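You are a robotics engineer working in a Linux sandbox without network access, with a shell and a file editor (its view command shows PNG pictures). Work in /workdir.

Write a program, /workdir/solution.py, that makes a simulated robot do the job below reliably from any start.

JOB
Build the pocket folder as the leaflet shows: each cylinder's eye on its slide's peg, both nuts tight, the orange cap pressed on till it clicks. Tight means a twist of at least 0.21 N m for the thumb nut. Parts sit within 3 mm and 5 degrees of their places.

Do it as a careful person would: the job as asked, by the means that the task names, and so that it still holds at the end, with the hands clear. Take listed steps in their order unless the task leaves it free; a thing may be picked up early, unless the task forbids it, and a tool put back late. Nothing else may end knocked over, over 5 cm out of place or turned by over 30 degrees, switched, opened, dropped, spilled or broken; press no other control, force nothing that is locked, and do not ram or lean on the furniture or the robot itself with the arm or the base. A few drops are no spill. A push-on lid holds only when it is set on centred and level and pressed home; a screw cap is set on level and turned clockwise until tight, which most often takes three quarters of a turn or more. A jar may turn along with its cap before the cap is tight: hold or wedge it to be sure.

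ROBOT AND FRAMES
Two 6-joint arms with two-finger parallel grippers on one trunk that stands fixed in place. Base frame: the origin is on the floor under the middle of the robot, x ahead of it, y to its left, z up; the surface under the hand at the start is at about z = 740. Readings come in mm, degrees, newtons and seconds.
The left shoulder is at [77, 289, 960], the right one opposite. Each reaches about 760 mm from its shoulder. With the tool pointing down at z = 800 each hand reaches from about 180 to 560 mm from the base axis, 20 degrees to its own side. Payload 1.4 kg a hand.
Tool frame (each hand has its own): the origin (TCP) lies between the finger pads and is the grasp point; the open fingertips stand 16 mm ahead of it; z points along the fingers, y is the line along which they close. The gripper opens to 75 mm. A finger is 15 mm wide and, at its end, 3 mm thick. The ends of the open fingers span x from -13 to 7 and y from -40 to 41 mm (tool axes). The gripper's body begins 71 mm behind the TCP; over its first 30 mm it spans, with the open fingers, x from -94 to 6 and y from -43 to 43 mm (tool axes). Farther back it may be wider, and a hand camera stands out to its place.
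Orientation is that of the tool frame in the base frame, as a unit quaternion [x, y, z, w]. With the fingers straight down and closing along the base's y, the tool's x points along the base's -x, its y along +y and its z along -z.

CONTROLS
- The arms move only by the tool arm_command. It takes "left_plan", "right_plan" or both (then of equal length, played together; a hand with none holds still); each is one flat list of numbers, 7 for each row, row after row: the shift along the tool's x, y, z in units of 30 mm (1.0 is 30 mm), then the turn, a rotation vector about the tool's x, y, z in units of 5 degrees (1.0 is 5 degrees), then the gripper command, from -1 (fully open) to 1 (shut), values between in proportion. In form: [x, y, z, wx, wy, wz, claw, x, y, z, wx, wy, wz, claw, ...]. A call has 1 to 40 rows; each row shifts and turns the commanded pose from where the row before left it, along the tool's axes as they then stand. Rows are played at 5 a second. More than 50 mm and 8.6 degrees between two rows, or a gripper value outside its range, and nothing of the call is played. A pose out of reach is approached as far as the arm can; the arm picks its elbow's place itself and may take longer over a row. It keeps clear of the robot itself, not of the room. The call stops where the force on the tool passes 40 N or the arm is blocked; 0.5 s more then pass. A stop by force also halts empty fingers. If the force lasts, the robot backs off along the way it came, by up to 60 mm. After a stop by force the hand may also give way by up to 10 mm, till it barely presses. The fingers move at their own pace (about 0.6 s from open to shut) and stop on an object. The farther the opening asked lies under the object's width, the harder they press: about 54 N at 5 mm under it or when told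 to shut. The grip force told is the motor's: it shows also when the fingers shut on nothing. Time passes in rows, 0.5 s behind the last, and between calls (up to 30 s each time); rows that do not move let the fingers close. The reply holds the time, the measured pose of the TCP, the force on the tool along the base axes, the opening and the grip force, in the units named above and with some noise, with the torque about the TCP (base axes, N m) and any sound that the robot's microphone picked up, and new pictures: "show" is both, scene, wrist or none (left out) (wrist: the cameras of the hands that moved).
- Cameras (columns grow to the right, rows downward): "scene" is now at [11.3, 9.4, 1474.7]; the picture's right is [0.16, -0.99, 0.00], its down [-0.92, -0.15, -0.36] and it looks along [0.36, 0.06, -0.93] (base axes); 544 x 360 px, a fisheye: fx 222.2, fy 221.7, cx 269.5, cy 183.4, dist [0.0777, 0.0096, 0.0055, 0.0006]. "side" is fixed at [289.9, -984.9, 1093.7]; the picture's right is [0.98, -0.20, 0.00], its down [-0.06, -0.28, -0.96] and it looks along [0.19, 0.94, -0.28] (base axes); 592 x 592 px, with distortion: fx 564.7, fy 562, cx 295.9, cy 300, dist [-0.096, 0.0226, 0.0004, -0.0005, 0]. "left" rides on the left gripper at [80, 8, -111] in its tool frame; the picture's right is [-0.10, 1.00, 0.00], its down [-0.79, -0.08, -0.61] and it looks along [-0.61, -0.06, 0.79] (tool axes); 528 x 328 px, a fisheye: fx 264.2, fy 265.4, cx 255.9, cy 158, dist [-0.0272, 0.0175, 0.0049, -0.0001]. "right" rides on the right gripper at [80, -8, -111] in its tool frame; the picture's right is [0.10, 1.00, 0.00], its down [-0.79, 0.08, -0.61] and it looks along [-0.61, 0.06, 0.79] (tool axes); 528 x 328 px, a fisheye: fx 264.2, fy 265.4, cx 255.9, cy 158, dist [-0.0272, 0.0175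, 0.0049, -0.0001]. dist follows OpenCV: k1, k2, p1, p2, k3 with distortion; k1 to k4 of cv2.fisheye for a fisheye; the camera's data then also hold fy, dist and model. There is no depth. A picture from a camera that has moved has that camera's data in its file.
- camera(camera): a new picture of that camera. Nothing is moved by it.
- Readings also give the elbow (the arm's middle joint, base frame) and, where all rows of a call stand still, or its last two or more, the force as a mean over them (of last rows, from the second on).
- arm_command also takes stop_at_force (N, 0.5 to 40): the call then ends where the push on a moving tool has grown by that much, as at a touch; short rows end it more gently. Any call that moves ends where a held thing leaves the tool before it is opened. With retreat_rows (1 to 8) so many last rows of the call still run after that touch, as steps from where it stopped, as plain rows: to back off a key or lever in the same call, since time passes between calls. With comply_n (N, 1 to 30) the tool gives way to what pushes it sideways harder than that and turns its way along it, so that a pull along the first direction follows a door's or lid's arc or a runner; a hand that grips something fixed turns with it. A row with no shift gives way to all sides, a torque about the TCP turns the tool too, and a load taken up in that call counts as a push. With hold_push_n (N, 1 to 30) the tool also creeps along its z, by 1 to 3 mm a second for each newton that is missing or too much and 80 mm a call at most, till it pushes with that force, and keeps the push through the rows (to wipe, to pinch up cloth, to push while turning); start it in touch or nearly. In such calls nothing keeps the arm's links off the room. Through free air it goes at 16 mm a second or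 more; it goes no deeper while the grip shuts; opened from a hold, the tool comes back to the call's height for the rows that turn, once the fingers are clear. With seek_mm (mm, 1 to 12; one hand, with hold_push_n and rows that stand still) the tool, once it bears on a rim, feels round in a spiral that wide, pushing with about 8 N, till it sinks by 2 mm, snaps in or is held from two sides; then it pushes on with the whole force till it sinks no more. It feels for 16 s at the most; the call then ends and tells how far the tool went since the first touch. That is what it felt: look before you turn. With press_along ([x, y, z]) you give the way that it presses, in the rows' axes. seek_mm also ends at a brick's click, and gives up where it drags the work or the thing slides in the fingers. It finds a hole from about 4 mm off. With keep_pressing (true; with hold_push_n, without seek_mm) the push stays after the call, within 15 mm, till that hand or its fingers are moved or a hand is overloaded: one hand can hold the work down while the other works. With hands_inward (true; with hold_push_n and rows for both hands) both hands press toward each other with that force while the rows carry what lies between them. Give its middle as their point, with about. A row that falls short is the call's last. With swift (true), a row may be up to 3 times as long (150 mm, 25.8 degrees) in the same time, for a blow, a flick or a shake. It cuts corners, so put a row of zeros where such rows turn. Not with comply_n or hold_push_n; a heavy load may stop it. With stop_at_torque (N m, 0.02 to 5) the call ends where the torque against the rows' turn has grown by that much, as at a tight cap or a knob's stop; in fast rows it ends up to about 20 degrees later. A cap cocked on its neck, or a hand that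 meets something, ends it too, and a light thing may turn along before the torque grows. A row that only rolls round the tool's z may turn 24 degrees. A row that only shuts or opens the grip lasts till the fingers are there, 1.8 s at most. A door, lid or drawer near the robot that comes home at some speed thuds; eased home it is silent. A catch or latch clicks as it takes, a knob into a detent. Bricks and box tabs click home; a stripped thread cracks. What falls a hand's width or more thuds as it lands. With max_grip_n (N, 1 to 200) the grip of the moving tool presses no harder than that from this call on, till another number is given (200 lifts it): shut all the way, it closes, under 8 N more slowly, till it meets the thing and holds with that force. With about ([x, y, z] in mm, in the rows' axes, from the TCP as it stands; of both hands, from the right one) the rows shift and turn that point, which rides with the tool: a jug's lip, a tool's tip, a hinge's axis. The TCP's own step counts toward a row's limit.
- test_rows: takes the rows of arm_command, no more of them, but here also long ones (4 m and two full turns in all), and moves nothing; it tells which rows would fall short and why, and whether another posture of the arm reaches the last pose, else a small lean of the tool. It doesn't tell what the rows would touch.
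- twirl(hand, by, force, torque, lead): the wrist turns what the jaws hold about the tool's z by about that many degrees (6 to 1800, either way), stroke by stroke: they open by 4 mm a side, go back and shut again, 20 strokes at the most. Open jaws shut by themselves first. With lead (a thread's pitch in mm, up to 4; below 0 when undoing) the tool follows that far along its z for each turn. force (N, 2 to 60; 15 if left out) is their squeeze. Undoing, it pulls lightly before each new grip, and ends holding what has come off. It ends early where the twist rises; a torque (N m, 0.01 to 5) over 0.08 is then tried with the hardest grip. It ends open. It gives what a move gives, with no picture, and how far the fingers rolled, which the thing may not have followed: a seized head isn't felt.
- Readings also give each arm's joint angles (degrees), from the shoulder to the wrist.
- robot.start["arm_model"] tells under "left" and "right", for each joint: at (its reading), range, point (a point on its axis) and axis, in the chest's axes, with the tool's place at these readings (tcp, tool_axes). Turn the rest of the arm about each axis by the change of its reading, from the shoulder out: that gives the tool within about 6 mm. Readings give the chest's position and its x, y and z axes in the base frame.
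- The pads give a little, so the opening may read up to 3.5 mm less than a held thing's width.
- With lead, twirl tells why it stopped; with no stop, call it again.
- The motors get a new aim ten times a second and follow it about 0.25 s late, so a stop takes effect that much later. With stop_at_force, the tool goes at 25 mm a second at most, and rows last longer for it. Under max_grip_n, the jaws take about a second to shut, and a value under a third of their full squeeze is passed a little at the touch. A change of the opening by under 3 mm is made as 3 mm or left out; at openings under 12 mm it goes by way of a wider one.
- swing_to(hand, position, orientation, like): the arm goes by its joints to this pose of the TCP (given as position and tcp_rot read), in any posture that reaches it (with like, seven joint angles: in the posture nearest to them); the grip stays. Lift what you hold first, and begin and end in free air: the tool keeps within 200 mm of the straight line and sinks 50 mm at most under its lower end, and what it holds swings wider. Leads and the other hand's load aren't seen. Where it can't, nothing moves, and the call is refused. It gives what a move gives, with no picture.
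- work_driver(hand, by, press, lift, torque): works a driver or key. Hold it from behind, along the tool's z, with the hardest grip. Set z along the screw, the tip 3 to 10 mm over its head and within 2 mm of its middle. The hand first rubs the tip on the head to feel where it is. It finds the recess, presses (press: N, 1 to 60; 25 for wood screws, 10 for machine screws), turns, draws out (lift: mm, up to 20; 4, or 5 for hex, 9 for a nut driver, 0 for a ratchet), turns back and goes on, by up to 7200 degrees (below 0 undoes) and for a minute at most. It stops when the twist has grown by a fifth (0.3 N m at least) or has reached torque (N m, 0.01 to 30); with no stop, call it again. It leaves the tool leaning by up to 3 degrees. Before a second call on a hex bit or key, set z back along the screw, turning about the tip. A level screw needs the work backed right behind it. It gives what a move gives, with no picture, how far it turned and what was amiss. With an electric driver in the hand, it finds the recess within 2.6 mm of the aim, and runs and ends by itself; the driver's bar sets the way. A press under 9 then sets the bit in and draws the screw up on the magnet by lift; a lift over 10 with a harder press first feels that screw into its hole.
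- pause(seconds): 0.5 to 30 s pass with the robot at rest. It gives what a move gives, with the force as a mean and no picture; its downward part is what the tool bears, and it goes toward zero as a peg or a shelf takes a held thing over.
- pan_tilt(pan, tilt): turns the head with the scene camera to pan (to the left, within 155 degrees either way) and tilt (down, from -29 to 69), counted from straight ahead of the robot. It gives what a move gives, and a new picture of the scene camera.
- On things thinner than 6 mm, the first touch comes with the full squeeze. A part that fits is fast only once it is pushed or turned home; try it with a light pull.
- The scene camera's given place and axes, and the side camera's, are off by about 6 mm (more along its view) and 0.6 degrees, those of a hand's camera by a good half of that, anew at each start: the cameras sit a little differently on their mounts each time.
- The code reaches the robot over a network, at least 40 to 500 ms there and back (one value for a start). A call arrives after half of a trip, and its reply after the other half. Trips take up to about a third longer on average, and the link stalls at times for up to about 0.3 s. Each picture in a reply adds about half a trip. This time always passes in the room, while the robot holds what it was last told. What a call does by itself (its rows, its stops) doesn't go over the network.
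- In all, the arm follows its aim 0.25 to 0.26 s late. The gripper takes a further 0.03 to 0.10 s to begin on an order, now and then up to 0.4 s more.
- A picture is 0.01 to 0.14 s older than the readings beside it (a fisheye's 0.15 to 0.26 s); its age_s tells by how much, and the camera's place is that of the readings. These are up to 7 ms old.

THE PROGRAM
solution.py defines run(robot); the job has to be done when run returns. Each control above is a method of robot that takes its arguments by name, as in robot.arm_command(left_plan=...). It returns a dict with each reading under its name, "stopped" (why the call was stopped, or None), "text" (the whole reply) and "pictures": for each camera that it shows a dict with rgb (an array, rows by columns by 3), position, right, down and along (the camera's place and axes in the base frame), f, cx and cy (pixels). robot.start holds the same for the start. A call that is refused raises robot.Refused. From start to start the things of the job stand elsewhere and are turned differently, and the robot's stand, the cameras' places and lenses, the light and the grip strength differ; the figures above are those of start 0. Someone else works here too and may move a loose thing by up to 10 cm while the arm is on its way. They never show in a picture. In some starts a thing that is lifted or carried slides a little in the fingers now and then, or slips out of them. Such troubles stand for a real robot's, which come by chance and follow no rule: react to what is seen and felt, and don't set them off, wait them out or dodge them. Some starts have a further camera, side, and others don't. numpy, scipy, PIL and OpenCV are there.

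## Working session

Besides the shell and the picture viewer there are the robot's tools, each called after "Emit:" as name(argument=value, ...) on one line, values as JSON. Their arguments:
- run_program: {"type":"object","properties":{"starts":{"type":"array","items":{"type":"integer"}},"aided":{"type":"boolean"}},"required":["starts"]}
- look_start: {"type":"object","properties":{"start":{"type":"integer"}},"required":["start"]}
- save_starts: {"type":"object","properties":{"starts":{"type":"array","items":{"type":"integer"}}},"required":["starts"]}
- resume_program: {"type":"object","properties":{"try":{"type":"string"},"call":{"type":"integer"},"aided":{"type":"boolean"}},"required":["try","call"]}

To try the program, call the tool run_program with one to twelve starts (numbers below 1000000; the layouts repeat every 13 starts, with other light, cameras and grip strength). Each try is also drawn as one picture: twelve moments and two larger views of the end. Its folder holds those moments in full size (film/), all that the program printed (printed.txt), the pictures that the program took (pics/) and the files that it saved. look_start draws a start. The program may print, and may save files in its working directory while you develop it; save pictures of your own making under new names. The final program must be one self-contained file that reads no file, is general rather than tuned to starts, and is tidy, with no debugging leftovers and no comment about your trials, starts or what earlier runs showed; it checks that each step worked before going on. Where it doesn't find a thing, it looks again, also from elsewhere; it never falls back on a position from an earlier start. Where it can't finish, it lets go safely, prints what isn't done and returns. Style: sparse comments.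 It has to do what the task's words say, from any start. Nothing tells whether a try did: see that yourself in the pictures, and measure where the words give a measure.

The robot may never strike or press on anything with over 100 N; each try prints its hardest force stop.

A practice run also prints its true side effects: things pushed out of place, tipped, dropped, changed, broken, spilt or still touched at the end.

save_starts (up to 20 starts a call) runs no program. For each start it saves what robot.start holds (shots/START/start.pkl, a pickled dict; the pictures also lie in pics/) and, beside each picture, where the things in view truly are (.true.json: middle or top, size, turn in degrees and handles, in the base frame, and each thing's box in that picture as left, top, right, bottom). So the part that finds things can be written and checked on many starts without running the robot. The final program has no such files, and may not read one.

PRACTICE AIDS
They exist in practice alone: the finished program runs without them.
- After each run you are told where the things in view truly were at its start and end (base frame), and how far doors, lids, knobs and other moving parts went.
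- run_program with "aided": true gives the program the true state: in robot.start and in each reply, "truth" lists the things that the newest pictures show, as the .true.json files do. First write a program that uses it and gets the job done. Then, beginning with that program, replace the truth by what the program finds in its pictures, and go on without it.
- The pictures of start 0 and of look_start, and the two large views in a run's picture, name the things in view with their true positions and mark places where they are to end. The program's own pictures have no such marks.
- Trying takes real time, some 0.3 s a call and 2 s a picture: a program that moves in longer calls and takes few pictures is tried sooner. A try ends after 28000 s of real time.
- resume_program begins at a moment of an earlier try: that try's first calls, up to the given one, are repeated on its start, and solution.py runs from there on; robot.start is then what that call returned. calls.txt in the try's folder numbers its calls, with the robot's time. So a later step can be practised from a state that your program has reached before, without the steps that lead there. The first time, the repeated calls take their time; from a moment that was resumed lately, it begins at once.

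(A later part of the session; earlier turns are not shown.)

```bash
cd /workdir; cat src/c_view.py src/d_find.py
```

```text
# ---------------------------------------------------------------- pictures

class View:
    """A fisheye picture. pose is the best estimate of the camera's place."""

    def __init__(self, picture):
        self.data, self.rgb = picture, picture["rgb"]
        u, _, v = np.linalg.svd(np.array([picture["right"], picture["down"], picture["along"]]).T)
        self.pose = shift(*picture["position"])
        self.pose[:3, :3] = u @ v
        self.soft = cv2.GaussianBlur(self.rgb.astype(np.float32), (0, 0), 0.6)
        self.tones = self.soft @ np.array([[0.3, 0.59, 0.11], [0.6, -0.6, 0], [-0.2, -0.3, 0.5]], np.float32).T
        self.focal = np.array([picture["f"], picture["fy"]])
        self.centre = np.array([picture["cx"], picture["cy"]])
        self.grid = np.mgrid[:self.rgb.shape[1], :self.rgb.shape[0]].T.astype(float)
        self.free = norm((self.grid - self.centre) / self.focal, axis=2) < 1.07
        self.chamfers = None

    def bend(self, angle):
        return angle * np.polyval(list(self.data["dist"])[::-1] + [1], angle * angle)

    def project(self, P):
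        r = np.hypot(P[..., :1], P[..., 1:2]) + 1e-9
        return P[..., :2] / r * self.bend(np.arctan2(r, P[..., 2:])) * self.focal + self.centre

    def pixels(self, points):
        return self.project(carry(inv(self.pose), points))

    def rays(self, uv):
        d = (uv - self.centre) / self.focal
        angles = np.linspace(0, 1.7, 400)
        angle = np.interp(norm(d, axis=-1, keepdims=True), self.bend(angles), angles)
        return np.concatenate([unit(d) * np.sin(angle), np.cos(angle)], -1) @ self.pose[:3, :3].T

    def ground(self, uv, z):
        ray, eye = self.rays(uv), self.pose[:3, 3]
        return eye + ray * (z - eye[2]) / np.minimum(ray[..., 2:], -1e-3)

    def shows(self, uv):
        height, width = self.free.shape
        u, v = np.moveaxis(np.round(uv).astype(int), -1, 0)
        inside = (u > 2) & (u < width - 3) & (v > 2) & (v < height - 3)
        return inside & self.free[np.clip(v, 0, height - 1), np.clip(u, 0, width - 1)]

    def share(self, thing):
        return self.shows(self.pixels(carry(thing.pose, thing.shape.cloud))).mean()

    def silhouette(self, thing, paints=None):
        mask = np.zeros(self.free.shape, np.uint8)
        for corners, paint in zip(thing.shape.corners, thing.shape.paints):
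            if paints is None or paint in paints:
                steps = np.linspace(0, 1, 5)[:, None, None, None] if len(corners) < 12 else np.zeros((1, 1, 1, 1))
                P = carry(inv(self.pose) @ thing.pose, (corners + steps * (corners[:, None] - corners)).reshape(-1, 3))
                P = P[P[:, 2] > -0.1 * norm(P, axis=1)]
                if len(P) > 2:
                    cv2.fillConvexPoly(mask, cv2.convexHull(np.round(self.project(P) * 8).astype(np.int32)), 1, shift=3)
        return mask > 0

    def outline(self, thing, others):
        """The thing's visible edge points: own frame, pixels, normals, weights and pixel gradients."""
        T = inv(self.pose) @ thing.pose
        eye = inv(T)[:3, 3]
        P, tangent = thing.shape.contour(eye)
        keep = np.flatnonzero(self.shows(self.project(carry(T, P))))
        keep = keep[~thing.shape.hides(eye, P[keep], -0.15)]
        for other in others:
            if other is not thing and len(keep):
                A = inv(other.pose) @ thing.pose
                keep = keep[~other.shape.hides(carry(A, eye[None])[0], carry(A, P[keep]), -0.3)]
        P, tangent = P[keep], tangent[keep]
        uv = self.project(carry(T, P))
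        slopes = np.stack([self.project(carry(T, P + 0.1 * e)) - uv for e in np.eye(3)], -1) * 10
        run = np.einsum("pij,pj->pi", slopes, tangent)
        return P, uv, unit(run[:, ::-1] * [1, -1]), np.minimum(norm(run, axis=1), 1.3), slopes

    def search(self, uv, normal, reach):
        """Offset along each normal of the likeliest edge, and how clear it is."""
        steps = np.arange(-reach - 1, reach + 1.01, 0.5)
        profile = 0
        for aside in -0.8, 0, 0.8:
            Q = (uv + aside * normal[:, ::-1] * [1, -1])[:, None] + normal[:, None] * steps[:, None]
            profile = profile + cv2.remap(self.tones, Q.astype(np.float32), None, cv2.INTER_CUBIC, None, cv2.BORDER_REPLICATE) / 3
        g = norm(profile[:, 2:] - profile[:, :-2], axis=2)
        before, here, after = g[:, :-2], g[:, 1:-1], g[:, 2:]
        peak = (here >= before) & (here > after) & (here > 3)
        offset = peak * (steps[2:-2] + 0.25 * (before - after) / np.minimum(before - 2 * here + after, -1e-6))
        score = peak * np.minimum(here, 25) * np.exp(-1.1 * (offset / reach) ** 2)
        best = np.arange(len(uv)), score.argmax(1)
        return offset[best], np.minimum(here[best] / 12, 1) * peak[best]

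    def chamfer(self):
        if self.chamfers is None:
            gx, gy = cv2.Sobel(self.tones, cv2.CV_32F, 1, 0) / 8, cv2.Sobel(self.tones, cv2.CV_32F, 0, 1) / 8
            a, b, c = (gx * gx).sum(2), (gx * gy).sum(2), (gy * gy).sum(2)
            angle, size = np.arctan2(2 * b, a - c) / 2, 10 * np.sqrt(a + c)
            edges = cv2.Canny((size * np.cos(angle)).astype(np.int16), (size * np.sin(angle)).astype(np.int16), 30, 50, L2gradient=True)
            gaps = [(edges == 0) | (np.abs(np.sin(angle - k * np.pi / 8)) > 0.36) for k in range(8)]
            self.chamfers = np.array([cv2.distanceTransform(g.astype(np.uint8), cv2.DIST_L2, 3) for g in gaps])
        return self.chamfers


def motion_slopes(P, slopes):
    """Pixel shift of each point for a twist of its frame."""
    return np.concatenate([slopes, np.radians(np.cross(P[:, None], slopes))], -1)


def anneal(view, uv, normal, weight, J, cov, rng, count=500):
    """Random search for the twist that lays an outline on the picture's edges."""
    pick = rng.permutation(len(uv))[:300]
    uv, normal, weight = uv[pick], normal[pick], weight[pick]
    root = np.linalg.cholesky(cov + 1e-9 * np.eye(6))
    J = J[pick] @ root
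    spread = np.sqrt((J * J).sum((1, 2)).mean())
    if spread < 1.5:
        return np.zeros(6)
    chamfers = np.where(view.free, view.chamfer(), -1)
    chamfers[:, [0, -1]] = chamfers[:, :, [0, -1]] = -1
    height, width = view.free.shape
    way = np.round(bearing(normal) / 22.5).astype(int) % 8
    Z = rng.normal(size=(3 * count, 6)) * rng.uniform(0, 1.5, (3 * count, 1))
    for level in range(9):
        Q = uv + 0.5 + (Z @ J.reshape(-1, 6).T).reshape(len(Z), -1, 2)
        d = chamfers[way, np.clip(Q[..., 1], 0, height - 1).astype(int), np.clip(Q[..., 0], 0, width - 1).astype(int)]
        misses = np.where(d < 0, 0.6, np.minimum(d / max(min(spread / 2, 10) * 0.75 ** level, 2.5), 1))
        best = Z[np.argsort(misses @ weight / weight.sum() + 0.004 * (Z * Z).sum(1))[:count // 20]]
        scatter = 0.3 * np.cov(best.T) + np.eye(6) * (0.25 * 0.7 ** level) ** 2
        Z = np.vstack([best, best[rng.integers(len(best), size=count)] + rng.multivariate_normal(np.zeros(6), scatter, count)])
    return root @ best[0]


def frame_change(T):
    """Takes a twist in the frame T to the same motion in the frame that T is given in."""
    R = T[:3, :3]
    return np.block([[R, np.radians(np.cross(T[:3, 3], R.T).T)], [np.zeros((3, 3)), R]])


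def sigmas(*values):
    return np.diag(np.square(np.array(values, float)))


def fit(view, camera_cov, fixed, loose, others=(), held=None):
    """Moves the camera and the loose things (thing: covariance) till their outlines meet the picture.

    The held thing rides with the camera. Returns the covariances and each thing's edge support.
    """
    rng = np.random.default_rng(0)
    things = list(fixed) + list(loose)
    scene = things + [t for t in others if t not in things]
    start = [view.pose] + [inv(view.pose) @ t.pose if t is held else t.pose for t in loose]
    prior = inv(block_diag(camera_cov, *loose.values()) + 1e-8 * np.eye(6 * len(start)))
    x = np.zeros((len(start), 6))

    def trace(chosen):
        view.pose = start[0] @ twist(x[0])
        for k, t in enumerate(loose, 1):
            t.pose = (view.pose if t is held else np.eye(4)) @ start[k] @ twist(x[k])
        rows = []
        for t in chosen:
            P, uv, normal, weight, slopes = view.outline(t, scene)
            own, J = motion_slopes(P, slopes), np.zeros((len(P), 2, len(x), 6))
            if t is not held:
                J[:, :, 0] = -own @ frame_change(inv(t.pose) @ view.pose)
            if t in loose:
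                J[:, :, 1 + list(loose).index(t)] = own
            rows.append((uv, normal, weight, J, np.full(len(P), things.index(t))))
        return [np.concatenate(column) for column in zip(*rows)]

    if fixed:
        for share in 1, 0.1:
            uv, normal, weight, J, _ = trace(fixed)
            if weight.sum() > 40:
                x[0] += anneal(view, uv, normal, weight, J[:, :, 0], camera_cov * share, rng)
    for k, t in enumerate(loose, 1):
        uv, normal, weight, J, _ = trace([t])
        if weight.sum() > 6:
            x[k] += anneal(view, uv, normal, weight, J[:, :, k], loose[t], rng, 250)
    for reach in 4, 3, 2, 2:
        uv, normal, weight, J, owner = trace(things)
        if len(uv) == 0:
            return inv(prior), {t: (0.0, 0.0) for t in things}
        A = np.einsum("pi,pij->pj", normal, J.reshape(len(J), 2, -1))
        offset, clear = view.search(uv, normal, reach)
        step = np.zeros(x.size)
        for _ in range(5):
            w = 2 * clear * weight / (1 + (3 * (offset - A @ step) / reach) ** 2)
            information = A.T @ (A * w[:, None]) + prior
            step = np.linalg.solve(information, A.T @ (w * offset) - prior @ x.ravel())
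        x += step.reshape(-1, 6)
    trace(things[:1])
    good = weight * (clear > 0) * (np.abs(offset - A @ step) < 1)
    seen = [weight[owner == k].sum() for k in range(len(things))]
    return inv(information), {t: (good[owner == k].sum() / (seen[k] + 2), seen[k]) for k, t in enumerate(things)}


# ---------------------------------------------------------------- finding things

FAMILIES = {"blue": ["cylinder"], "brass": ["long slide", "short slide"], "red": ["bar"], "orange": ["cap"],
            "grey": ["template"], "black": ["nut"], "white": ["sleeve"]}
ROUND = "sleeve", "nut", "cap"
TABLE_TINT = np.array([0.9, 1.0, 0.93], np.float32)


def grown(mask, pixels):
    return cv2.dilate(mask.astype(np.uint8), np.ones((2 * pixels + 1,) * 2)) > 0


def flat_doubt(thing, mm, degrees):
    return sigmas(mm, mm, 0, 0, 0, 0 if thing.kind in ROUND else degrees)


def level_at(plate, place):
    return DECK if (np.abs(carry(inv(plate.pose), place[None])[0, :2]) < PLATE_HALF).all() else TABLE


def find_plate(view):
    xs, ys = np.arange(200, 900, 4.0), np.arange(-700, 700, 4.0)
    uv = view.pixels(np.stack(np.broadcast_arrays(xs[:, None], ys[None], DECK), -1))
    colours, shown = cv2.remap(view.soft, uv.astype(np.float32), None, cv2.INTER_LINEAR) + 1, view.shows(uv)
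    r, g, b = np.moveaxis(colours / np.median(colours[shown], axis=0), -1, 0)
    bluish = shown & (b > 1.1 * g) & (b > 1.06 * r) & (b > 0.5) & (r > 0.35)
    u, v = np.mgrid[-60:61, -60:61] * 4.0
    best = 0.4, None
    for yaw in range(-45, 46, 3):
        a, b = np.abs(carry(turn(2, -yaw), np.stack([u, v, 0 * u], -1))[..., :2]).transpose(2, 0, 1)
        inner, outer = (a < 131) & (b < 185), (a < 151) & (b < 205)
        score = cv2.filter2D(bluish.astype(np.float32), -1, (2.0 * inner - outer) / inner.sum())
        i, j = np.unravel_index(score.argmax(), score.shape)
        if score[i, j] > best[0]:
            best = score[i, j], Thing("plate", planar(xs[i], ys[j], DECK, yaw))
    if best[1] and fit(view, sigmas(0, 0, 0, 0.5, 0.5, 0.5), [], {best[1]: sigmas(6, 6, 0, 0, 0, 2)})[1][best[1]][0] > 0.55:
        return best[1]


def find_leaflet(view, plate):
    best = 0.4, None
    for x in 170, 230:
        for y in range(-240, 241, 60):
            leaflet = Thing("leaflet", plate.pose @ shift(x, y, TABLE - DECK))
            support = fit(view, sigmas(0, 0, 0, 0.1, 0.1, 0.1), [], {leaflet: sigmas(25, 30, 0, 0, 0, 8)})[1][leaflet][0]
            if support > best[0]:
                best = support, leaflet
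    return best[1]


def paint_masks(view, plate, known):
    """The pixels of each paint, and those where a loose part could show."""
    ground = view.ground(view.grid, TABLE)
    x, y = ground[..., 0], np.abs(ground[..., 1])
    free = view.free & (x > 100) & (x < 950) & (y < 800) & (norm(ground - view.pose[:3, 3], axis=2) < 800)
    for thing in known + [BODY]:
        free &= ~grown(view.silhouette(thing), 1)
    deck = view.silhouette(plate)
    free &= ~grown(view.silhouette(plate, ("",)), 1)
    bare = free & ~deck & (x < 800) & (y < 600)
    if bare.sum() < 3000:
        return {}, free
    colours = cv2.GaussianBlur(view.soft, (0, 0), 0.7) / np.median(view.soft[bare], axis=0) * TABLE_TINT
    r, g, b = np.moveaxis(colours, -1, 0)
    warm, hue = (r - b > 0.16 * r) & (r > 0.93 * g) & (r > 0.3), (g - b) / np.maximum(r - b, 0.01)
    blue = (b - r > 0.3 * b) & (b > 0.3) & (b > g)
    black = (np.maximum(r, b) < 0.58) & ~warm & ~blue
    white = (np.abs(2 * g - r - b) < 0.09 * g) & (np.abs(r - b) < 0.08 * g) & ~black
    masks = {"blue": blue, "brass": warm & (hue > 0.58), "orange": warm & (hue > 0.27) & (hue < 0.58),
             "red": warm & (hue < 0.27), "black": black, "white": white, "grey": black | white}
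    return {paint: mask & free for paint, mask in masks.items()}, free


def overlap(seen, blob, free):
    return (seen & blob).sum() / ((seen & free | blob).sum() + 0.25 * (seen & ~free).sum())


def match(view, thing, paints, blob, free):
    """Slides the thing till its painted silhouette is centred on the blob; returns their overlap."""
    target = view.ground(np.argwhere(blob).mean(0)[::-1], thing.middle[2])
    thing.pose = shift(*target - thing.middle) @ thing.pose
    for _ in range(4):
        seen = view.silhouette(thing, paints)
        moments = cv2.moments((seen & free).view(np.uint8))
        if moments["m00"] == 0:
            return 0.0
        miss = target - view.ground(np.array([moments["m10"], moments["m01"]]) / moments["m00"], target[2])
        if norm(miss) < 1.5:
            break
        thing.pose = shift(*miss) @ thing.pose
    return overlap(seen, blob, free)


def gauged(view, part, scene):
    """The part itself, or the slide of the other length if the blade's outer ends say so."""
    if "slide" in part.kind:
        P, uv, normal, weight, _ = view.outline(Thing("long slide", part.pose), [t for t in scene if t is not part])
        outer = np.abs(P[:, 1]) > 31
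        if weight[outer].sum() > 10:
            offset, clear = view.search(uv[outer], normal[outer], 3)
            share = np.average(clear * (np.abs(offset) < 1.5), weights=weight[outer])
            kind = "long slide" if share > 0.7 else "short slide" if share < 0.25 else part.kind
            if kind != part.kind:
                return Thing(kind, part.pose, quality=part.quality)
    return part


def explain(view, blob, free, kinds, paints, level, scene):
    """The part that best accounts for a blob."""
    guesses = []
    for kind in kinds:
        things = [Thing(kind, planar(0, 0, level, yaw)) for yaw in range(0, 1 if kind in ROUND else 180 if kind == "bar" else 360, 10)]
        overlaps = np.array([match(view, t, paints, blob, free) for t in things])
        peaks = (overlaps >= np.roll(overlaps, 1)) & (overlaps >= np.roll(overlaps, -1)) & (overlaps > 0.45)
        guesses += [(overlaps[i], things[i]) for i in np.flatnonzero(peaks)]
    things = [thing for _, thing in sorted(guesses, key=lambda guess: -guess[0])[:4]]
    for thing in things:
        support, weight = fit(view, np.zeros((6, 6)), [], {thing: flat_doubt(thing, 3, 5)}, scene)[1][thing]
        thing.quality = support * overlap(view.silhouette(thing, paints), blob, free) * view.share(thing) * weight / (weight + 8)
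    return max(things, key=lambda t: t.quality, default=None)


def spot(view, plate, known):
    """The parts that the picture shows besides the known things."""
    masks, free = paint_masks(view, plate, known)
    bare = ~np.any(list(masks.values()), axis=0)
    found = []
    for paint, kinds in FAMILIES.items() if masks else ():
        mask = cv2.morphologyEx((masks[paint] & free).astype(np.uint8), cv2.MORPH_CLOSE, np.ones((3, 3)))
        count, labels, stats, centres = cv2.connectedComponentsWithStats(cv2.morphologyEx(mask, cv2.MORPH_OPEN, np.ones((2, 2))))
        for k in np.flatnonzero(stats[1:, cv2.CC_STAT_AREA] > 25) + 1:
            place, blob = view.ground(centres[k], TABLE + 8), labels == k
            area = blob.sum() * (norm(place - view.pose[:3, 3]) / view.focal[0] / SHAPES[kinds[0]].radius) ** 2
            ring = grown(blob, 6) & ~grown(blob, 3) & free
            if 0.12 < area < 4.5 and bare[ring].sum() > 0.6 * ring.sum():
                paints = ("white", "black") if paint == "grey" else (paint,)
                thing = explain(view, blob, free, kinds, paints, level_at(plate, place), known + [plate])
                if thing and thing.quality > 0.25:
                    found.append(gauged(view, thing, known))
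                    free = free & ~grown(view.silhouette(found[-1]), 1)
    return found
```

```bash
cd /workdir; cat src/e_arm.py src/f_plan.py
```

```text
# ---------------------------------------------------------------- arms

WEIGHT = {"template": 3.2, "long slide": 1.5, "short slide": 1.2, "cylinder": 0.8, "sleeve": 0, "bar": 1.4, "nut": 0, "cap": 0}
PAD = np.array([2.0, 0, 11])


class Arm:
    """One arm: its readings, a filter for where it truly is, and moves that allow for friction."""

    # Filter state: joint offsets, sag, backlash, local joint error, base error, tool error, local shift.
    SPREAD = np.r_[[2.5] * 6, 0, 0.1, 0.15, 0.7, 0.7, 0, [0.3] * 6, [0.2] * 6,
                   12, 12, 10, 0.5, 0.5, 0, 0.7, 0.7, 0.7, 0.3, 0.3, 0.3, [0.5] * 3]
    LOCAL = np.r_[18:24, 36:39]
    # Friction holds a joint while its aim lies within BAND of it. WAY is the direction in which it arrives.
    BAND = np.array([0.4, 1.6, 0.85, 0.9, 0.75, 0.6])
    WAY = np.array([1, 1, 1, -1, 1, 1])
    BACK_OFF = np.array([0.7, 2.0, 1.0, 1.5, 1.4, 1.4])
    SHOULDER = np.eye(6)[1]
    STIFFNESS = np.radians([80, 80, 80, 10, 10, 10])

    def __init__(self, robot, name):
        self.robot, self.name, self.side = robot, name, SIDE[name]
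        self.x, self.cov = np.zeros(39), sigmas(*self.SPREAD)
        self.slack, self.bias = np.zeros(6), np.array([0, -0.3, -0.2, 0, 0, 0])
        self.q, self.grip, self.mount, self.held, self.synced, self.clicked = None, -1.0, None, None, False, False
        self.read(robot.start)
        self.aim = self.q

    def read(self, reply):
        self.reply = reply
        self.reading = shift(*reply[self.name + "_position"])
        self.reading[:3, :3] = Rotation.from_quat(reply[self.name + "_tcp_rot"]).as_matrix()
        self.opening, self.torque = reply[self.name + "_grip_width"], reply[self.name + "_ft_torque"]
        self.clicked |= bool(re.search(r"heard:.*(snap|click)", reply.get("text", "")))
        q = np.delete(reply[self.name + "_joint angles"], 2)
        errors = untwist(inv(self.reading) @ forward(self.side, q + np.vstack([np.zeros(6), np.eye(6) * 0.01])))
        errors /= [0.08, 0.08, 0.08, 0.04, 0.04, 0.04]
        J = (errors[1:] - errors[0]).T / 0.01
        q = q - np.linalg.solve(J.T @ J + np.eye(6) / 0.035 ** 2, J.T @ errors[0])
        if self.q is not None:
            keep = np.ones(39)
            keep[self.LOCAL] = np.exp(-(norm(q - self.q) + 0.1) / 40)
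            self.x = self.x * keep
            self.cov = self.cov * np.outer(keep, keep) + np.diag((1 - keep ** 2) * self.SPREAD ** 2)
        self.q = q

    def load(self, q, own=1.0, push=0.0):
        """Torques of the arm's own weight and of the held part, less those of a downward push, in N m."""
        shoulder, elbow, fourth, wrist, tool = links(self.side, q)
        at = [T[..., :3, 3] for T in (shoulder, elbow, fourth, wrist)] + [(tool @ [-44, 0, -96, 1])[..., :3]]
        weights = [(14.7, (at[0] + at[1]) / 2), (9.8, (at[1] + at[2]) / 2), (4.4, at[2]), (3.9, at[3]), (6.9, at[4])]
        weights = [(own * w, c) for w, c in weights]
        weights.append(((WEIGHT[self.held.kind] if self.held else 0) - push, (tool @ np.r_[PAD, 1])[..., :3]))
        axes = [shoulder[..., :3, 1]] * 3 + [wrist[..., :3, 0] * self.side, tool[..., :3, 2] * -self.side]
        torques = np.zeros(np.shape(q))
        for j, (axis, pivot, first) in enumerate(zip(axes, at[:4] + [wrist[..., :3, 3]], (0, 1, 3, 4, 5))):
            torques[..., j + 1] = sum(w * (np.cross(c - pivot, -UP) * axis).sum(-1) for w, c in weights[first:]) / 1000
        return torques

    def idle(self, q, push=0.0):
        """The aim that leaves the joints in the middle of their friction while the tool pushes down."""
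        return q + self.bias - self.load(q, 0, push) / self.STIFFNESS

    def errors(self, q, slack, x):
        base = shift(60, 300 * self.side, 960)
        joints = x[..., :6] + x[..., 6:12] * self.load(q) + x[..., 12:18] * slack + x[..., 18:24]
        return joints, shift(*x[..., 36:].T) @ base @ twist(x[..., 24:30]) @ inv(base), twist(x[..., 30:36])

    def place_of(self, q, slack, x=None):
        joints, base, tool = self.errors(q, slack, self.x if x is None else x)
        return base @ forward(self.side, q + joints) @ tool

    @property
    def pose(self):
        return self.place_of(self.q, self.slack)

    def joints_for(self, T, slack=0):
        _, base, tool = self.errors(self.q, slack, self.x)
        q = true = inverse(self.side, inv(base) @ T @ inv(tool))
        for _ in range(2):
            q = true - self.errors(q, slack, self.x)[0]
        return q

    def camera_slopes(self):
        cameras = self.place_of(self.q, self.slack, self.x + np.vstack([np.zeros(39), np.eye(39) * 0.01])) @ self.mount
        return cameras[0], untwist(inv(cameras[0]) @ cameras[1:]).T / 0.01

    def learn(self, camera, camera_cov):
        """Takes over what a picture told about the camera's place."""
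        for final in False, False, True:
            guess, H = self.camera_slopes()
            gain = self.cov @ H.T @ inv(H @ self.cov @ H.T + 1e-8 * np.eye(6))
            self.x = self.x + gain @ untwist(inv(guess) @ camera)
            if final:
                self.cov = self.cov - gain @ (H @ self.cov @ H.T - camera_cov) @ gain.T
                self.cov = (self.cov + self.cov.T) / 2

    def swing(self, T):
        """Goes by the joints to a pose, which also makes the commanded pose known."""
        aim = self.joints_for(T)
        goal = forward(self.side, aim)
        before = self.q
        self.call("swing_to", hand=self.name, position=goal[:3, 3].tolist(), like=np.insert(aim, 2, 0).tolist(),
                  orientation=Rotation.from_matrix(goal[:3, :3]).as_quat().tolist())
        self.aim, self.slack, self.synced = aim, np.clip((self.q - before) / 2, -1, 1), True

    def call(self, control, **options):
        try:
            self.read(getattr(self.robot, control)(**options))
        except self.robot.Refused as refusal:
            raise Trouble("the %s arm refused a move (%s)" % (self.name, refusal))
        return self.reply

    def play(self, aims, pace=1.0, still=1, **options):
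        """Commands the joints along straight pieces through the given aims."""
        path = [self.aim]
        for aim in np.clip(aims, LOW + [1, 1, 3, 1, 1, 1], HIGH - 1):
            step = untwist(inv(forward(self.side, path[-1])) @ forward(self.side, aim))
            count = max(norm(step[:3]) / 32, norm(step[3:]) / 6, np.abs(aim - path[-1]).max() / 8) / pace
            path += list(np.linspace(path[-1], aim, int(count) + 2)[1:])
        path = np.array(path + [path[-1]] * still)
        poses = forward(self.side, path)
        steps = untwist(inv(poses[:-1]) @ poses[1:]) / [30, 30, 30, 5, 5, 5]
        rows = np.c_[steps, np.full(len(steps), self.grip)]
        model = self.q
        for aim in path:
            moved = np.clip(0, aim - self.idle(model) - self.BAND, aim - self.idle(model) + self.BAND)
            model, self.slack = model + moved, np.clip(self.slack + moved * 3, -1, 1)
        for first in range(0, len(rows), 40):
            reply = self.call("arm_command", **{self.name + "_plan": rows[first:first + 40].ravel().tolist()}, **options)
            if reply["stopped"] or any(float(mm) > 3 for mm in re.findall(r"short by ([\d.]+) mm", reply["text"])):
                self.aim, self.synced = self.q, False
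                raise Trouble("the %s arm fell short: %s" % (self.name, reply["stopped"] or "out of reach"))
        self.aim = path[-1]

    def reachable(self, T):
        q = self.joints_for(T, self.WAY)
        if (q < LOW + [1, 1, 6, 1, 1, 1]).any() or (q > HIGH - 1).any():
            raise Trouble("a pose is out of the %s arm's reach" % self.name)
        return q

    def aims(self, path, push=0.0):
        """The aims that draw the joints along a path against their friction."""
        pull, last, aims = np.clip(self.aim - self.idle(self.q, push), -self.BAND, self.BAND), self.q, []
        for q in path:
            moving = np.abs(q - last) > 0.2
            pull, last = np.where(moving, self.BAND * np.sign(q - last), pull), np.where(moving, q, last)
            aims.append(self.idle(q, push) + pull)
        return aims

    def move(self, T, via=()):
        self.play(self.aims(list(via) + [self.reachable(T)]), still=2)

    def line(self, start, T):
        count = int(norm(T[:3, 3] - start[:3, 3]) / 6) + 1
        poses = start @ twist(untwist(inv(start) @ T) * np.arange(1, count + 1)[:, None] / count)
        return self.reachable(poses) + self.joints_for(start, self.slack) - self.joints_for(start, self.WAY)

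    def glide(self, T, **options):
        """Goes to a pose with the tool in a straight line."""
        self.play(self.aims(self.line(self.pose, T)), 0.5, **options)

    def rise(self, height):
        try:
            path = self.line(self.pose, shift(z=height) @ self.pose)
        except Trouble:
            path = [self.raised(self.q, height)]
        self.play(self.aims(path), 0.5)

    def raised(self, q, height):
        """The joints after a turn of the shoulder alone that lifts the tool by so much."""
        z = forward(self.side, np.array([q, q - self.SHOULDER]))[:, 2, 3]
        return q - self.SHOULDER * height / (z[1] - z[0])

    def arrive(self, q, gain):
        """Backs every joint off and comes down on q, so that friction and backlash repeat."""
        aim, back = self.idle(q) + self.WAY * self.BAND, self.WAY * self.BACK_OFF
        start = aim - back - 2 * self.WAY * self.BAND
        ramp = [np.where(self.SHOULDER, *shares) for shares in ((1, 0.7), (0.65, 0.25), (0.3, 0), (0, 0))]
        self.play([np.where(self.SHOULDER, start, self.aim), start, start] + [aim - back * share for share in ramp], 1.4)
        self.bias = self.bias + gain * np.clip(q - self.q, -1.5, 1.5)

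    def hover(self, T):
        for attempt in range(3):
            self.arrive(self.reachable(T), 0.5 if attempt else 0.9)
            if norm((self.pose - T)[:2, 3]) < 2:
                return

    def landing(self, T):
        """The joints at which a turn of the shoulder alone brings the tool to the height of the pose."""
        return self.raised(self.q, (T - self.pose)[2, 3])

    def landing_miss(self, T, points):
        return norm((carry(self.place_of(self.landing(T), self.slack), points) - carry(T, points))[:, :2], axis=1).max()

    def poise(self, T, height, points, tolerance):
        """Hovers so that the shoulder alone will land the points (tool frame) where the pose has them."""
        for attempt in range(12):
            self.arrive(self.raised(self.reachable(T), height), 0.5 if attempt else 0.9)
            dbg('    poise', round(self.landing_miss(T, points), 2), self.raised(self.reachable(T), height) - self.q)  #D
            if self.landing_miss(T, points) < tolerance * (1 + attempt / 8):
                return

    def dip(self, depth):
        """Lowers the tool by the shoulder alone; tells whether it got so far."""
        goal, z = self.raised(self.q, -depth), self.pose[2, 3] - depth
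        for extra in 0, 0.3, 0.6:
            self.play([self.idle(goal) + self.BAND * [0.4, 1, 0.6, 0.3, 0.4, 0.4] + extra * self.SHOULDER], 0.2)
            if self.pose[2, 3] < z + 1.5:
                return True
        return False

    def press(self, force):
        """Bears straight down on what the tool touches."""
        self.play([self.idle(self.q, force) + self.BAND * [0, 1, 0.6, 0, 0, 0]], 0.3)

    def wiggle(self, force, size):
        """Bears down while the wrist strains to each side in turn."""
        phase = np.linspace(0, 4 * np.pi, 13)
        sway = np.c_[np.zeros((13, 3)), np.sin(phase), np.cos(phase), np.sin(1.5 * phase) / 2] * size
        aim = self.idle(self.q, force) + self.BAND * [0, 1, 0.6, 0, 0, 0]
        self.play(list(aim + sway) + [aim])

    def relax(self):
        self.play([self.idle(self.q)])

    def open(self, opening):
        self.grip = float(np.clip(1 - opening / 37.5, -1, 1))
        self.play([self.aim], still=1)

    def shut(self, force=200):
        self.grip = 1.0
        self.play([self.aim], still=2, max_grip_n=force)

    def let_go(self, opening):
        self.relax()
        self.open(opening)
        self.rise(40)

    def picture(self):
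        """A picture with the hand masked out, and the doubt about the camera's place."""
        view = View(self.robot.camera(camera=self.name)["pictures"][self.name])
        if self.mount is None:
            fingers = Thing("fingers", self.reading, finger_outline(self.opening))
            fit(view, sigmas(2, 2, 4.5, 0.3, 0.3, 0.3), [fingers], {})
            self.mount = inv(self.reading) @ view.pose
        view.pose, H = self.camera_slopes()
        hand = Thing("hand", self.pose, hand_shape(self.side, self.opening + 1))
        view.free &= ~grown(view.silhouette(hand, ("finger", "body")), 2)
        return view, H @ self.cov @ H.T

    def faces(self, thing):
        to = thing.middle - (self.pose @ [80, 0, -111, 1])[:3]
        return norm(to) < 480 and unit(to) @ self.pose[:3, :3] @ [-0.61, 0, 0.79] > 0.45

    def slip_doubt(self, scale):
        """How far the held thing may have moved between the pads, in its own frame."""
        change = frame_change(inv(self.hold) @ shift(*PAD))
        return change @ sigmas(scale, 0.4, scale, 0.6, 1.5 * scale, 0.6) @ change.T


# ---------------------------------------------------------------- grasps and routes

ALL_ROUND = tuple(range(0, 360, 10))
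# Where to pinch: x, y, height of the fingertips' lowest corner, headings, width, cost.
SITES = {
    "template": [(0, y, 6, (90, 270), 15, abs(y + 5) / 15) for y in (-20, -5, 10)],
    "slide": [(x, 0, 7.5, (0, 180), 21.5, abs(x) / 15) for x in (-4, 6)] + [(5.25, 0, 5.5, (90, 270), 42.3, 0)],
    "cylinder": [(x, 0, z, (0, 180), 29.6, abs(x - 16) / 20 + z / 30) for x in (6, 16, 26) for z in (8, 16)]
    + [(16.55, -y * k, 5, (90 * k,), 39.7, y / 2) for y in (13, 15) for k in (1, -1)],
    "sleeve": [(0, 0, z, ALL_ROUND, 18, z / 30) for z in (7, 13)],
    "bar": [(x, 0, 2, (0, 180), 23.8, abs(x) / 15) for x in (-30, -15, 0, 15, 30)],
    "nut": [(0, 0, z, ALL_ROUND, 27.2, z / 30) for z in (3.5, 7)],
    "cap": [(0, 0, z, ALL_ROUND, 19.6, z / 30) for z in (7, 13)],
}
LEANS = np.arange(-15, 56, 5.0)
SPOTS = np.array([planar(x, y, TABLE, yaw) for x in range(270, 600, 35) for y in range(-480, 481, 40) for yaw in range(0, 360, 20)])


def robot_body():
    s = Shape(20.0)
    s.box(-100, 162, -600, 600, 700, 850, sharp=False)
    for y in 300, -300:
        s.tube((60, y, 850), (60, y, 1010), 72)
    return Thing("robot", np.eye(4), s.finish())


BODY = robot_body()


def outward(arm, place):
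    return (place - [60, 300 * arm.side, 0]) * [1, 1, 0]


def pinch(x, y, low, heading, lean):
    drop = 5 * np.cos(np.radians(lean)) + 5 * np.abs(np.sin(np.radians(lean)))
    return shift(x, y, low + drop) @ pointing(heading, lean) @ shift(*-PAD)


@cache
def grasps(kind):
    """Tool poses in the part's frame, with their widths and costs."""
    rows = np.array([(x, y, low, heading, lean, width, cost + (lean / 30) ** 2)
                     for x, y, low, headings, width, cost in SITES[kind.split()[-1]] for heading in headings for lean in LEANS])
    part = [Thing(kind, np.eye(4))]
    rows = rows[[all(clearance(Thing("hand", pinch(*row[:5]), hand_shape(1.0, row[5] + gap)), part, 4.0) > 2 for gap in (14, 26)) for row in rows]]
    return pinch(*rows.T[:5]), rows[:, 5], rows[:, 6]


def strain(q, elbow):
    """The cost of a posture; infinite where the joints have no room left to correct."""
    room = np.minimum(q - LOW, np.minimum(HIGH, [180, 180, 156, 180, 180, 180]) - q)
    cost = (np.maximum(1 - room / 25, 0) ** 2).sum(-1) * 2 + (np.maximum(60 - q[..., 2], 0) / 12) ** 2
    return np.where((room.min(-1) < 6) | (q[..., 2] < elbow), np.inf, cost)


def reach_cost(arm, poses, rise, elbow=30):
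    return np.maximum(strain(arm.joints_for(poses), elbow), strain(arm.joints_for(shift(z=rise) @ poses), elbow))


def hand_room(arm, pose, opening, obstacles, rises=(0,), floor=1.0):
    hand = Thing("hand", pose, hand_shape(arm.side, opening))
    if carry(pose, hand.shape.cloud)[:, 2].min() < TABLE + floor:
        return 0.0
    return min(clearance(hand.at(shift(z=rise) @ pose), obstacles + [BODY]) for rise in rises)


def room_cost(arm, pose, opening, obstacles, least, floor=1.0):
    room = hand_room(arm, pose, opening, obstacles, (0, 12, 25), floor)
    return np.inf if room < least else 4 / room


def cheapest(costs, extra):
    """The index with the least sum of a known cost and one that is dear to work out."""
    best = np.inf, None
    for i in np.argsort(costs, axis=None):
        if costs.flat[i] >= best[0]:
            break
        index = np.unravel_index(i, costs.shape)
        best = min(best, (costs.flat[i] + extra(*index), index), key=lambda pair: pair[0])
    return best


def free_spot(part, scene, hands):
    """The cost and pose of a clear place for the part where each (arm, grasp, width) can hold it."""
    costs = sum(reach_cost(arm, SPOTS @ grasp, 30) for arm, grasp, _ in hands) + norm(SPOTS[:, :3, 3] - part.pose[:3, 3], axis=1) / 300

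    def room(k):
        if clearance(part.at(SPOTS[k]), scene + [BODY], 25.0) < 22:
            return np.inf
        return sum(room_cost(arm, SPOTS[k] @ grasp, width + 14, scene, 6, -2) for arm, grasp, width in hands)

    cost, best = cheapest(costs, room)
    return cost, best and SPOTS[best]


def hooks(part, out):
    """The points of the part's upper rims that face outward, with the cost of dragging it by each."""
    edges = part.shape.edges
    points, sides = carry(part.pose, edges[:, :3]), (edges[:, 6:9] + edges[:, 9:] - UP) @ part.pose[:3, :3].T
    upper = (np.maximum(edges[:, 8], edges[:, 11]) > 0.9) & (edges[:, 2] > 8) & (sides @ out > 0.6)
    offsets = points - part.middle
    costs = np.abs(np.cross(offsets, out)[:, 2]) / 4 + 6 * (1 - sides @ out) + np.maximum(-offsets @ out, 0) / 2 + edges[:, 2] / 10
    best = []
    for i in np.argsort(costs):
        if upper[i] and all(norm(points[i] - points[j]) > 6 for j in best):
            best.append(i)
    return zip(points[best[:8]], costs[best[:8]])


def plan_drag(arms, part, scene):
    """An arm, an opening, a pose with the back of the lower finger over the part's far rim, and a free shift inward."""
    arm = min(arms, key=lambda arm: norm(outward(arm, part.middle)))
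    out = unit(outward(arm, part.middle))
    touches = []
    for point, cost in hooks(part, out):
        for over, aside, lean, k, opening in product((6, 3, -5), (0, 15, -15), range(40, 71, 5), (1, -1), (0, 30, 60)):
            back = 2, k * (opening / 2 + 2.8 + max(over, 0) / 6), 16 - max(over, 0)
            T = shift(*point + min(over, 0) * out) @ pointing(bearing(out) + aside, lean, 90 * k) @ shift(*-np.array(back))
            touches.append((T, opening, cost + (6 - over) + (lean / 25) ** 2 + abs(aside) / 10 - opening / 60))
    poses, openings, costs = map(np.array, zip(*touches))
    drags = np.array([(turn(2, angle) @ np.r_[-length * out, 1])[:3] for angle in range(-30, 31, 15) for length in (20, 40, 60)])
    least = min(6, clearance(part, scene) - 1)
    ways = [[shift(*drag * share) for share in np.linspace(1, 0, int(norm(drag) / 10), endpoint=False)] for drag in drags]
    free = [all(clearance(part.at(step @ part.pose), scene + [BODY]) > least for step in way) for way in ways]
    drag_costs = np.where(free, 200 / -(drags @ out) + np.abs(np.cross(drags, out)[:, 2]) / 10, np.inf)

    @cache
    def start_room(i):
        return room_cost(arm, poses[i], openings[i], scene + [part.at(shift(z=-5) @ part.pose)], 3, 8)

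    def room(i, k):
        if start_room(i) == np.inf:
            return np.inf
        return start_room(i) + max(room_cost(arm, shift(z=-5) @ step @ poses[i], openings[i], scene, 2) for step in ways[k]) * 3

    _, best = cheapest((costs + reach_cost(arm, poses, 30, 22))[:, None] + drag_costs, room)
    if not best:
        raise Trouble("the %s is out of reach" % part.kind)
    return arm, openings[best[0]], poses[best[0]], drags[best[1]]


def route(arm, goal, obstacles, opening=None):
    """Joint waypoints to the goal, raised at the shoulder as far as the hand and its load need."""
    start, end = arm.q, arm.joints_for(goal)
    hand = Thing("hand", None, hand_shape(arm.side, max(arm.opening, opening or 0)))
    loads = [(hand, np.eye(4))] + ([(arm.held, arm.hold)] if arm.held else [])

    def room(q):
        T = arm.place_of(q, 0)
        bodies = [t.at(T @ offset) for t, offset in loads]
        return min(min(clearance(b, obstacles + [BODY], 20.0), carry(b.pose, b.shape.cloud)[:, 2].min() - TABLE) for b in bodies)

    rooms = room(start), room(end)
    for lift, fold in (0, 0), (3, 0), (6, 0), (10, 0), (15, 0), (22, 0), (25, 15), (35, 30):
        change = np.array([0, -lift, fold, 0, 0, 0])
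        path = [start, start + change, end + change, end] if lift else [start, end]
        samples = np.vstack([np.linspace(a, b, int(np.abs(b - a).max() / 2) + 2) for a, b in zip(path, path[1:])])
        places = arm.place_of(samples, 0)[:, :3, 3]
        needs = np.minimum(19, np.minimum(rooms[0] + norm(places - places[0], axis=1) / 8, rooms[1] + norm(places - places[-1], axis=1) / 8) - 3)
        if all(room(q) > need for q, need in zip(samples, needs)):
            return path[1:-1]
    raise Trouble("no free way for the %s arm" % arm.name)
```

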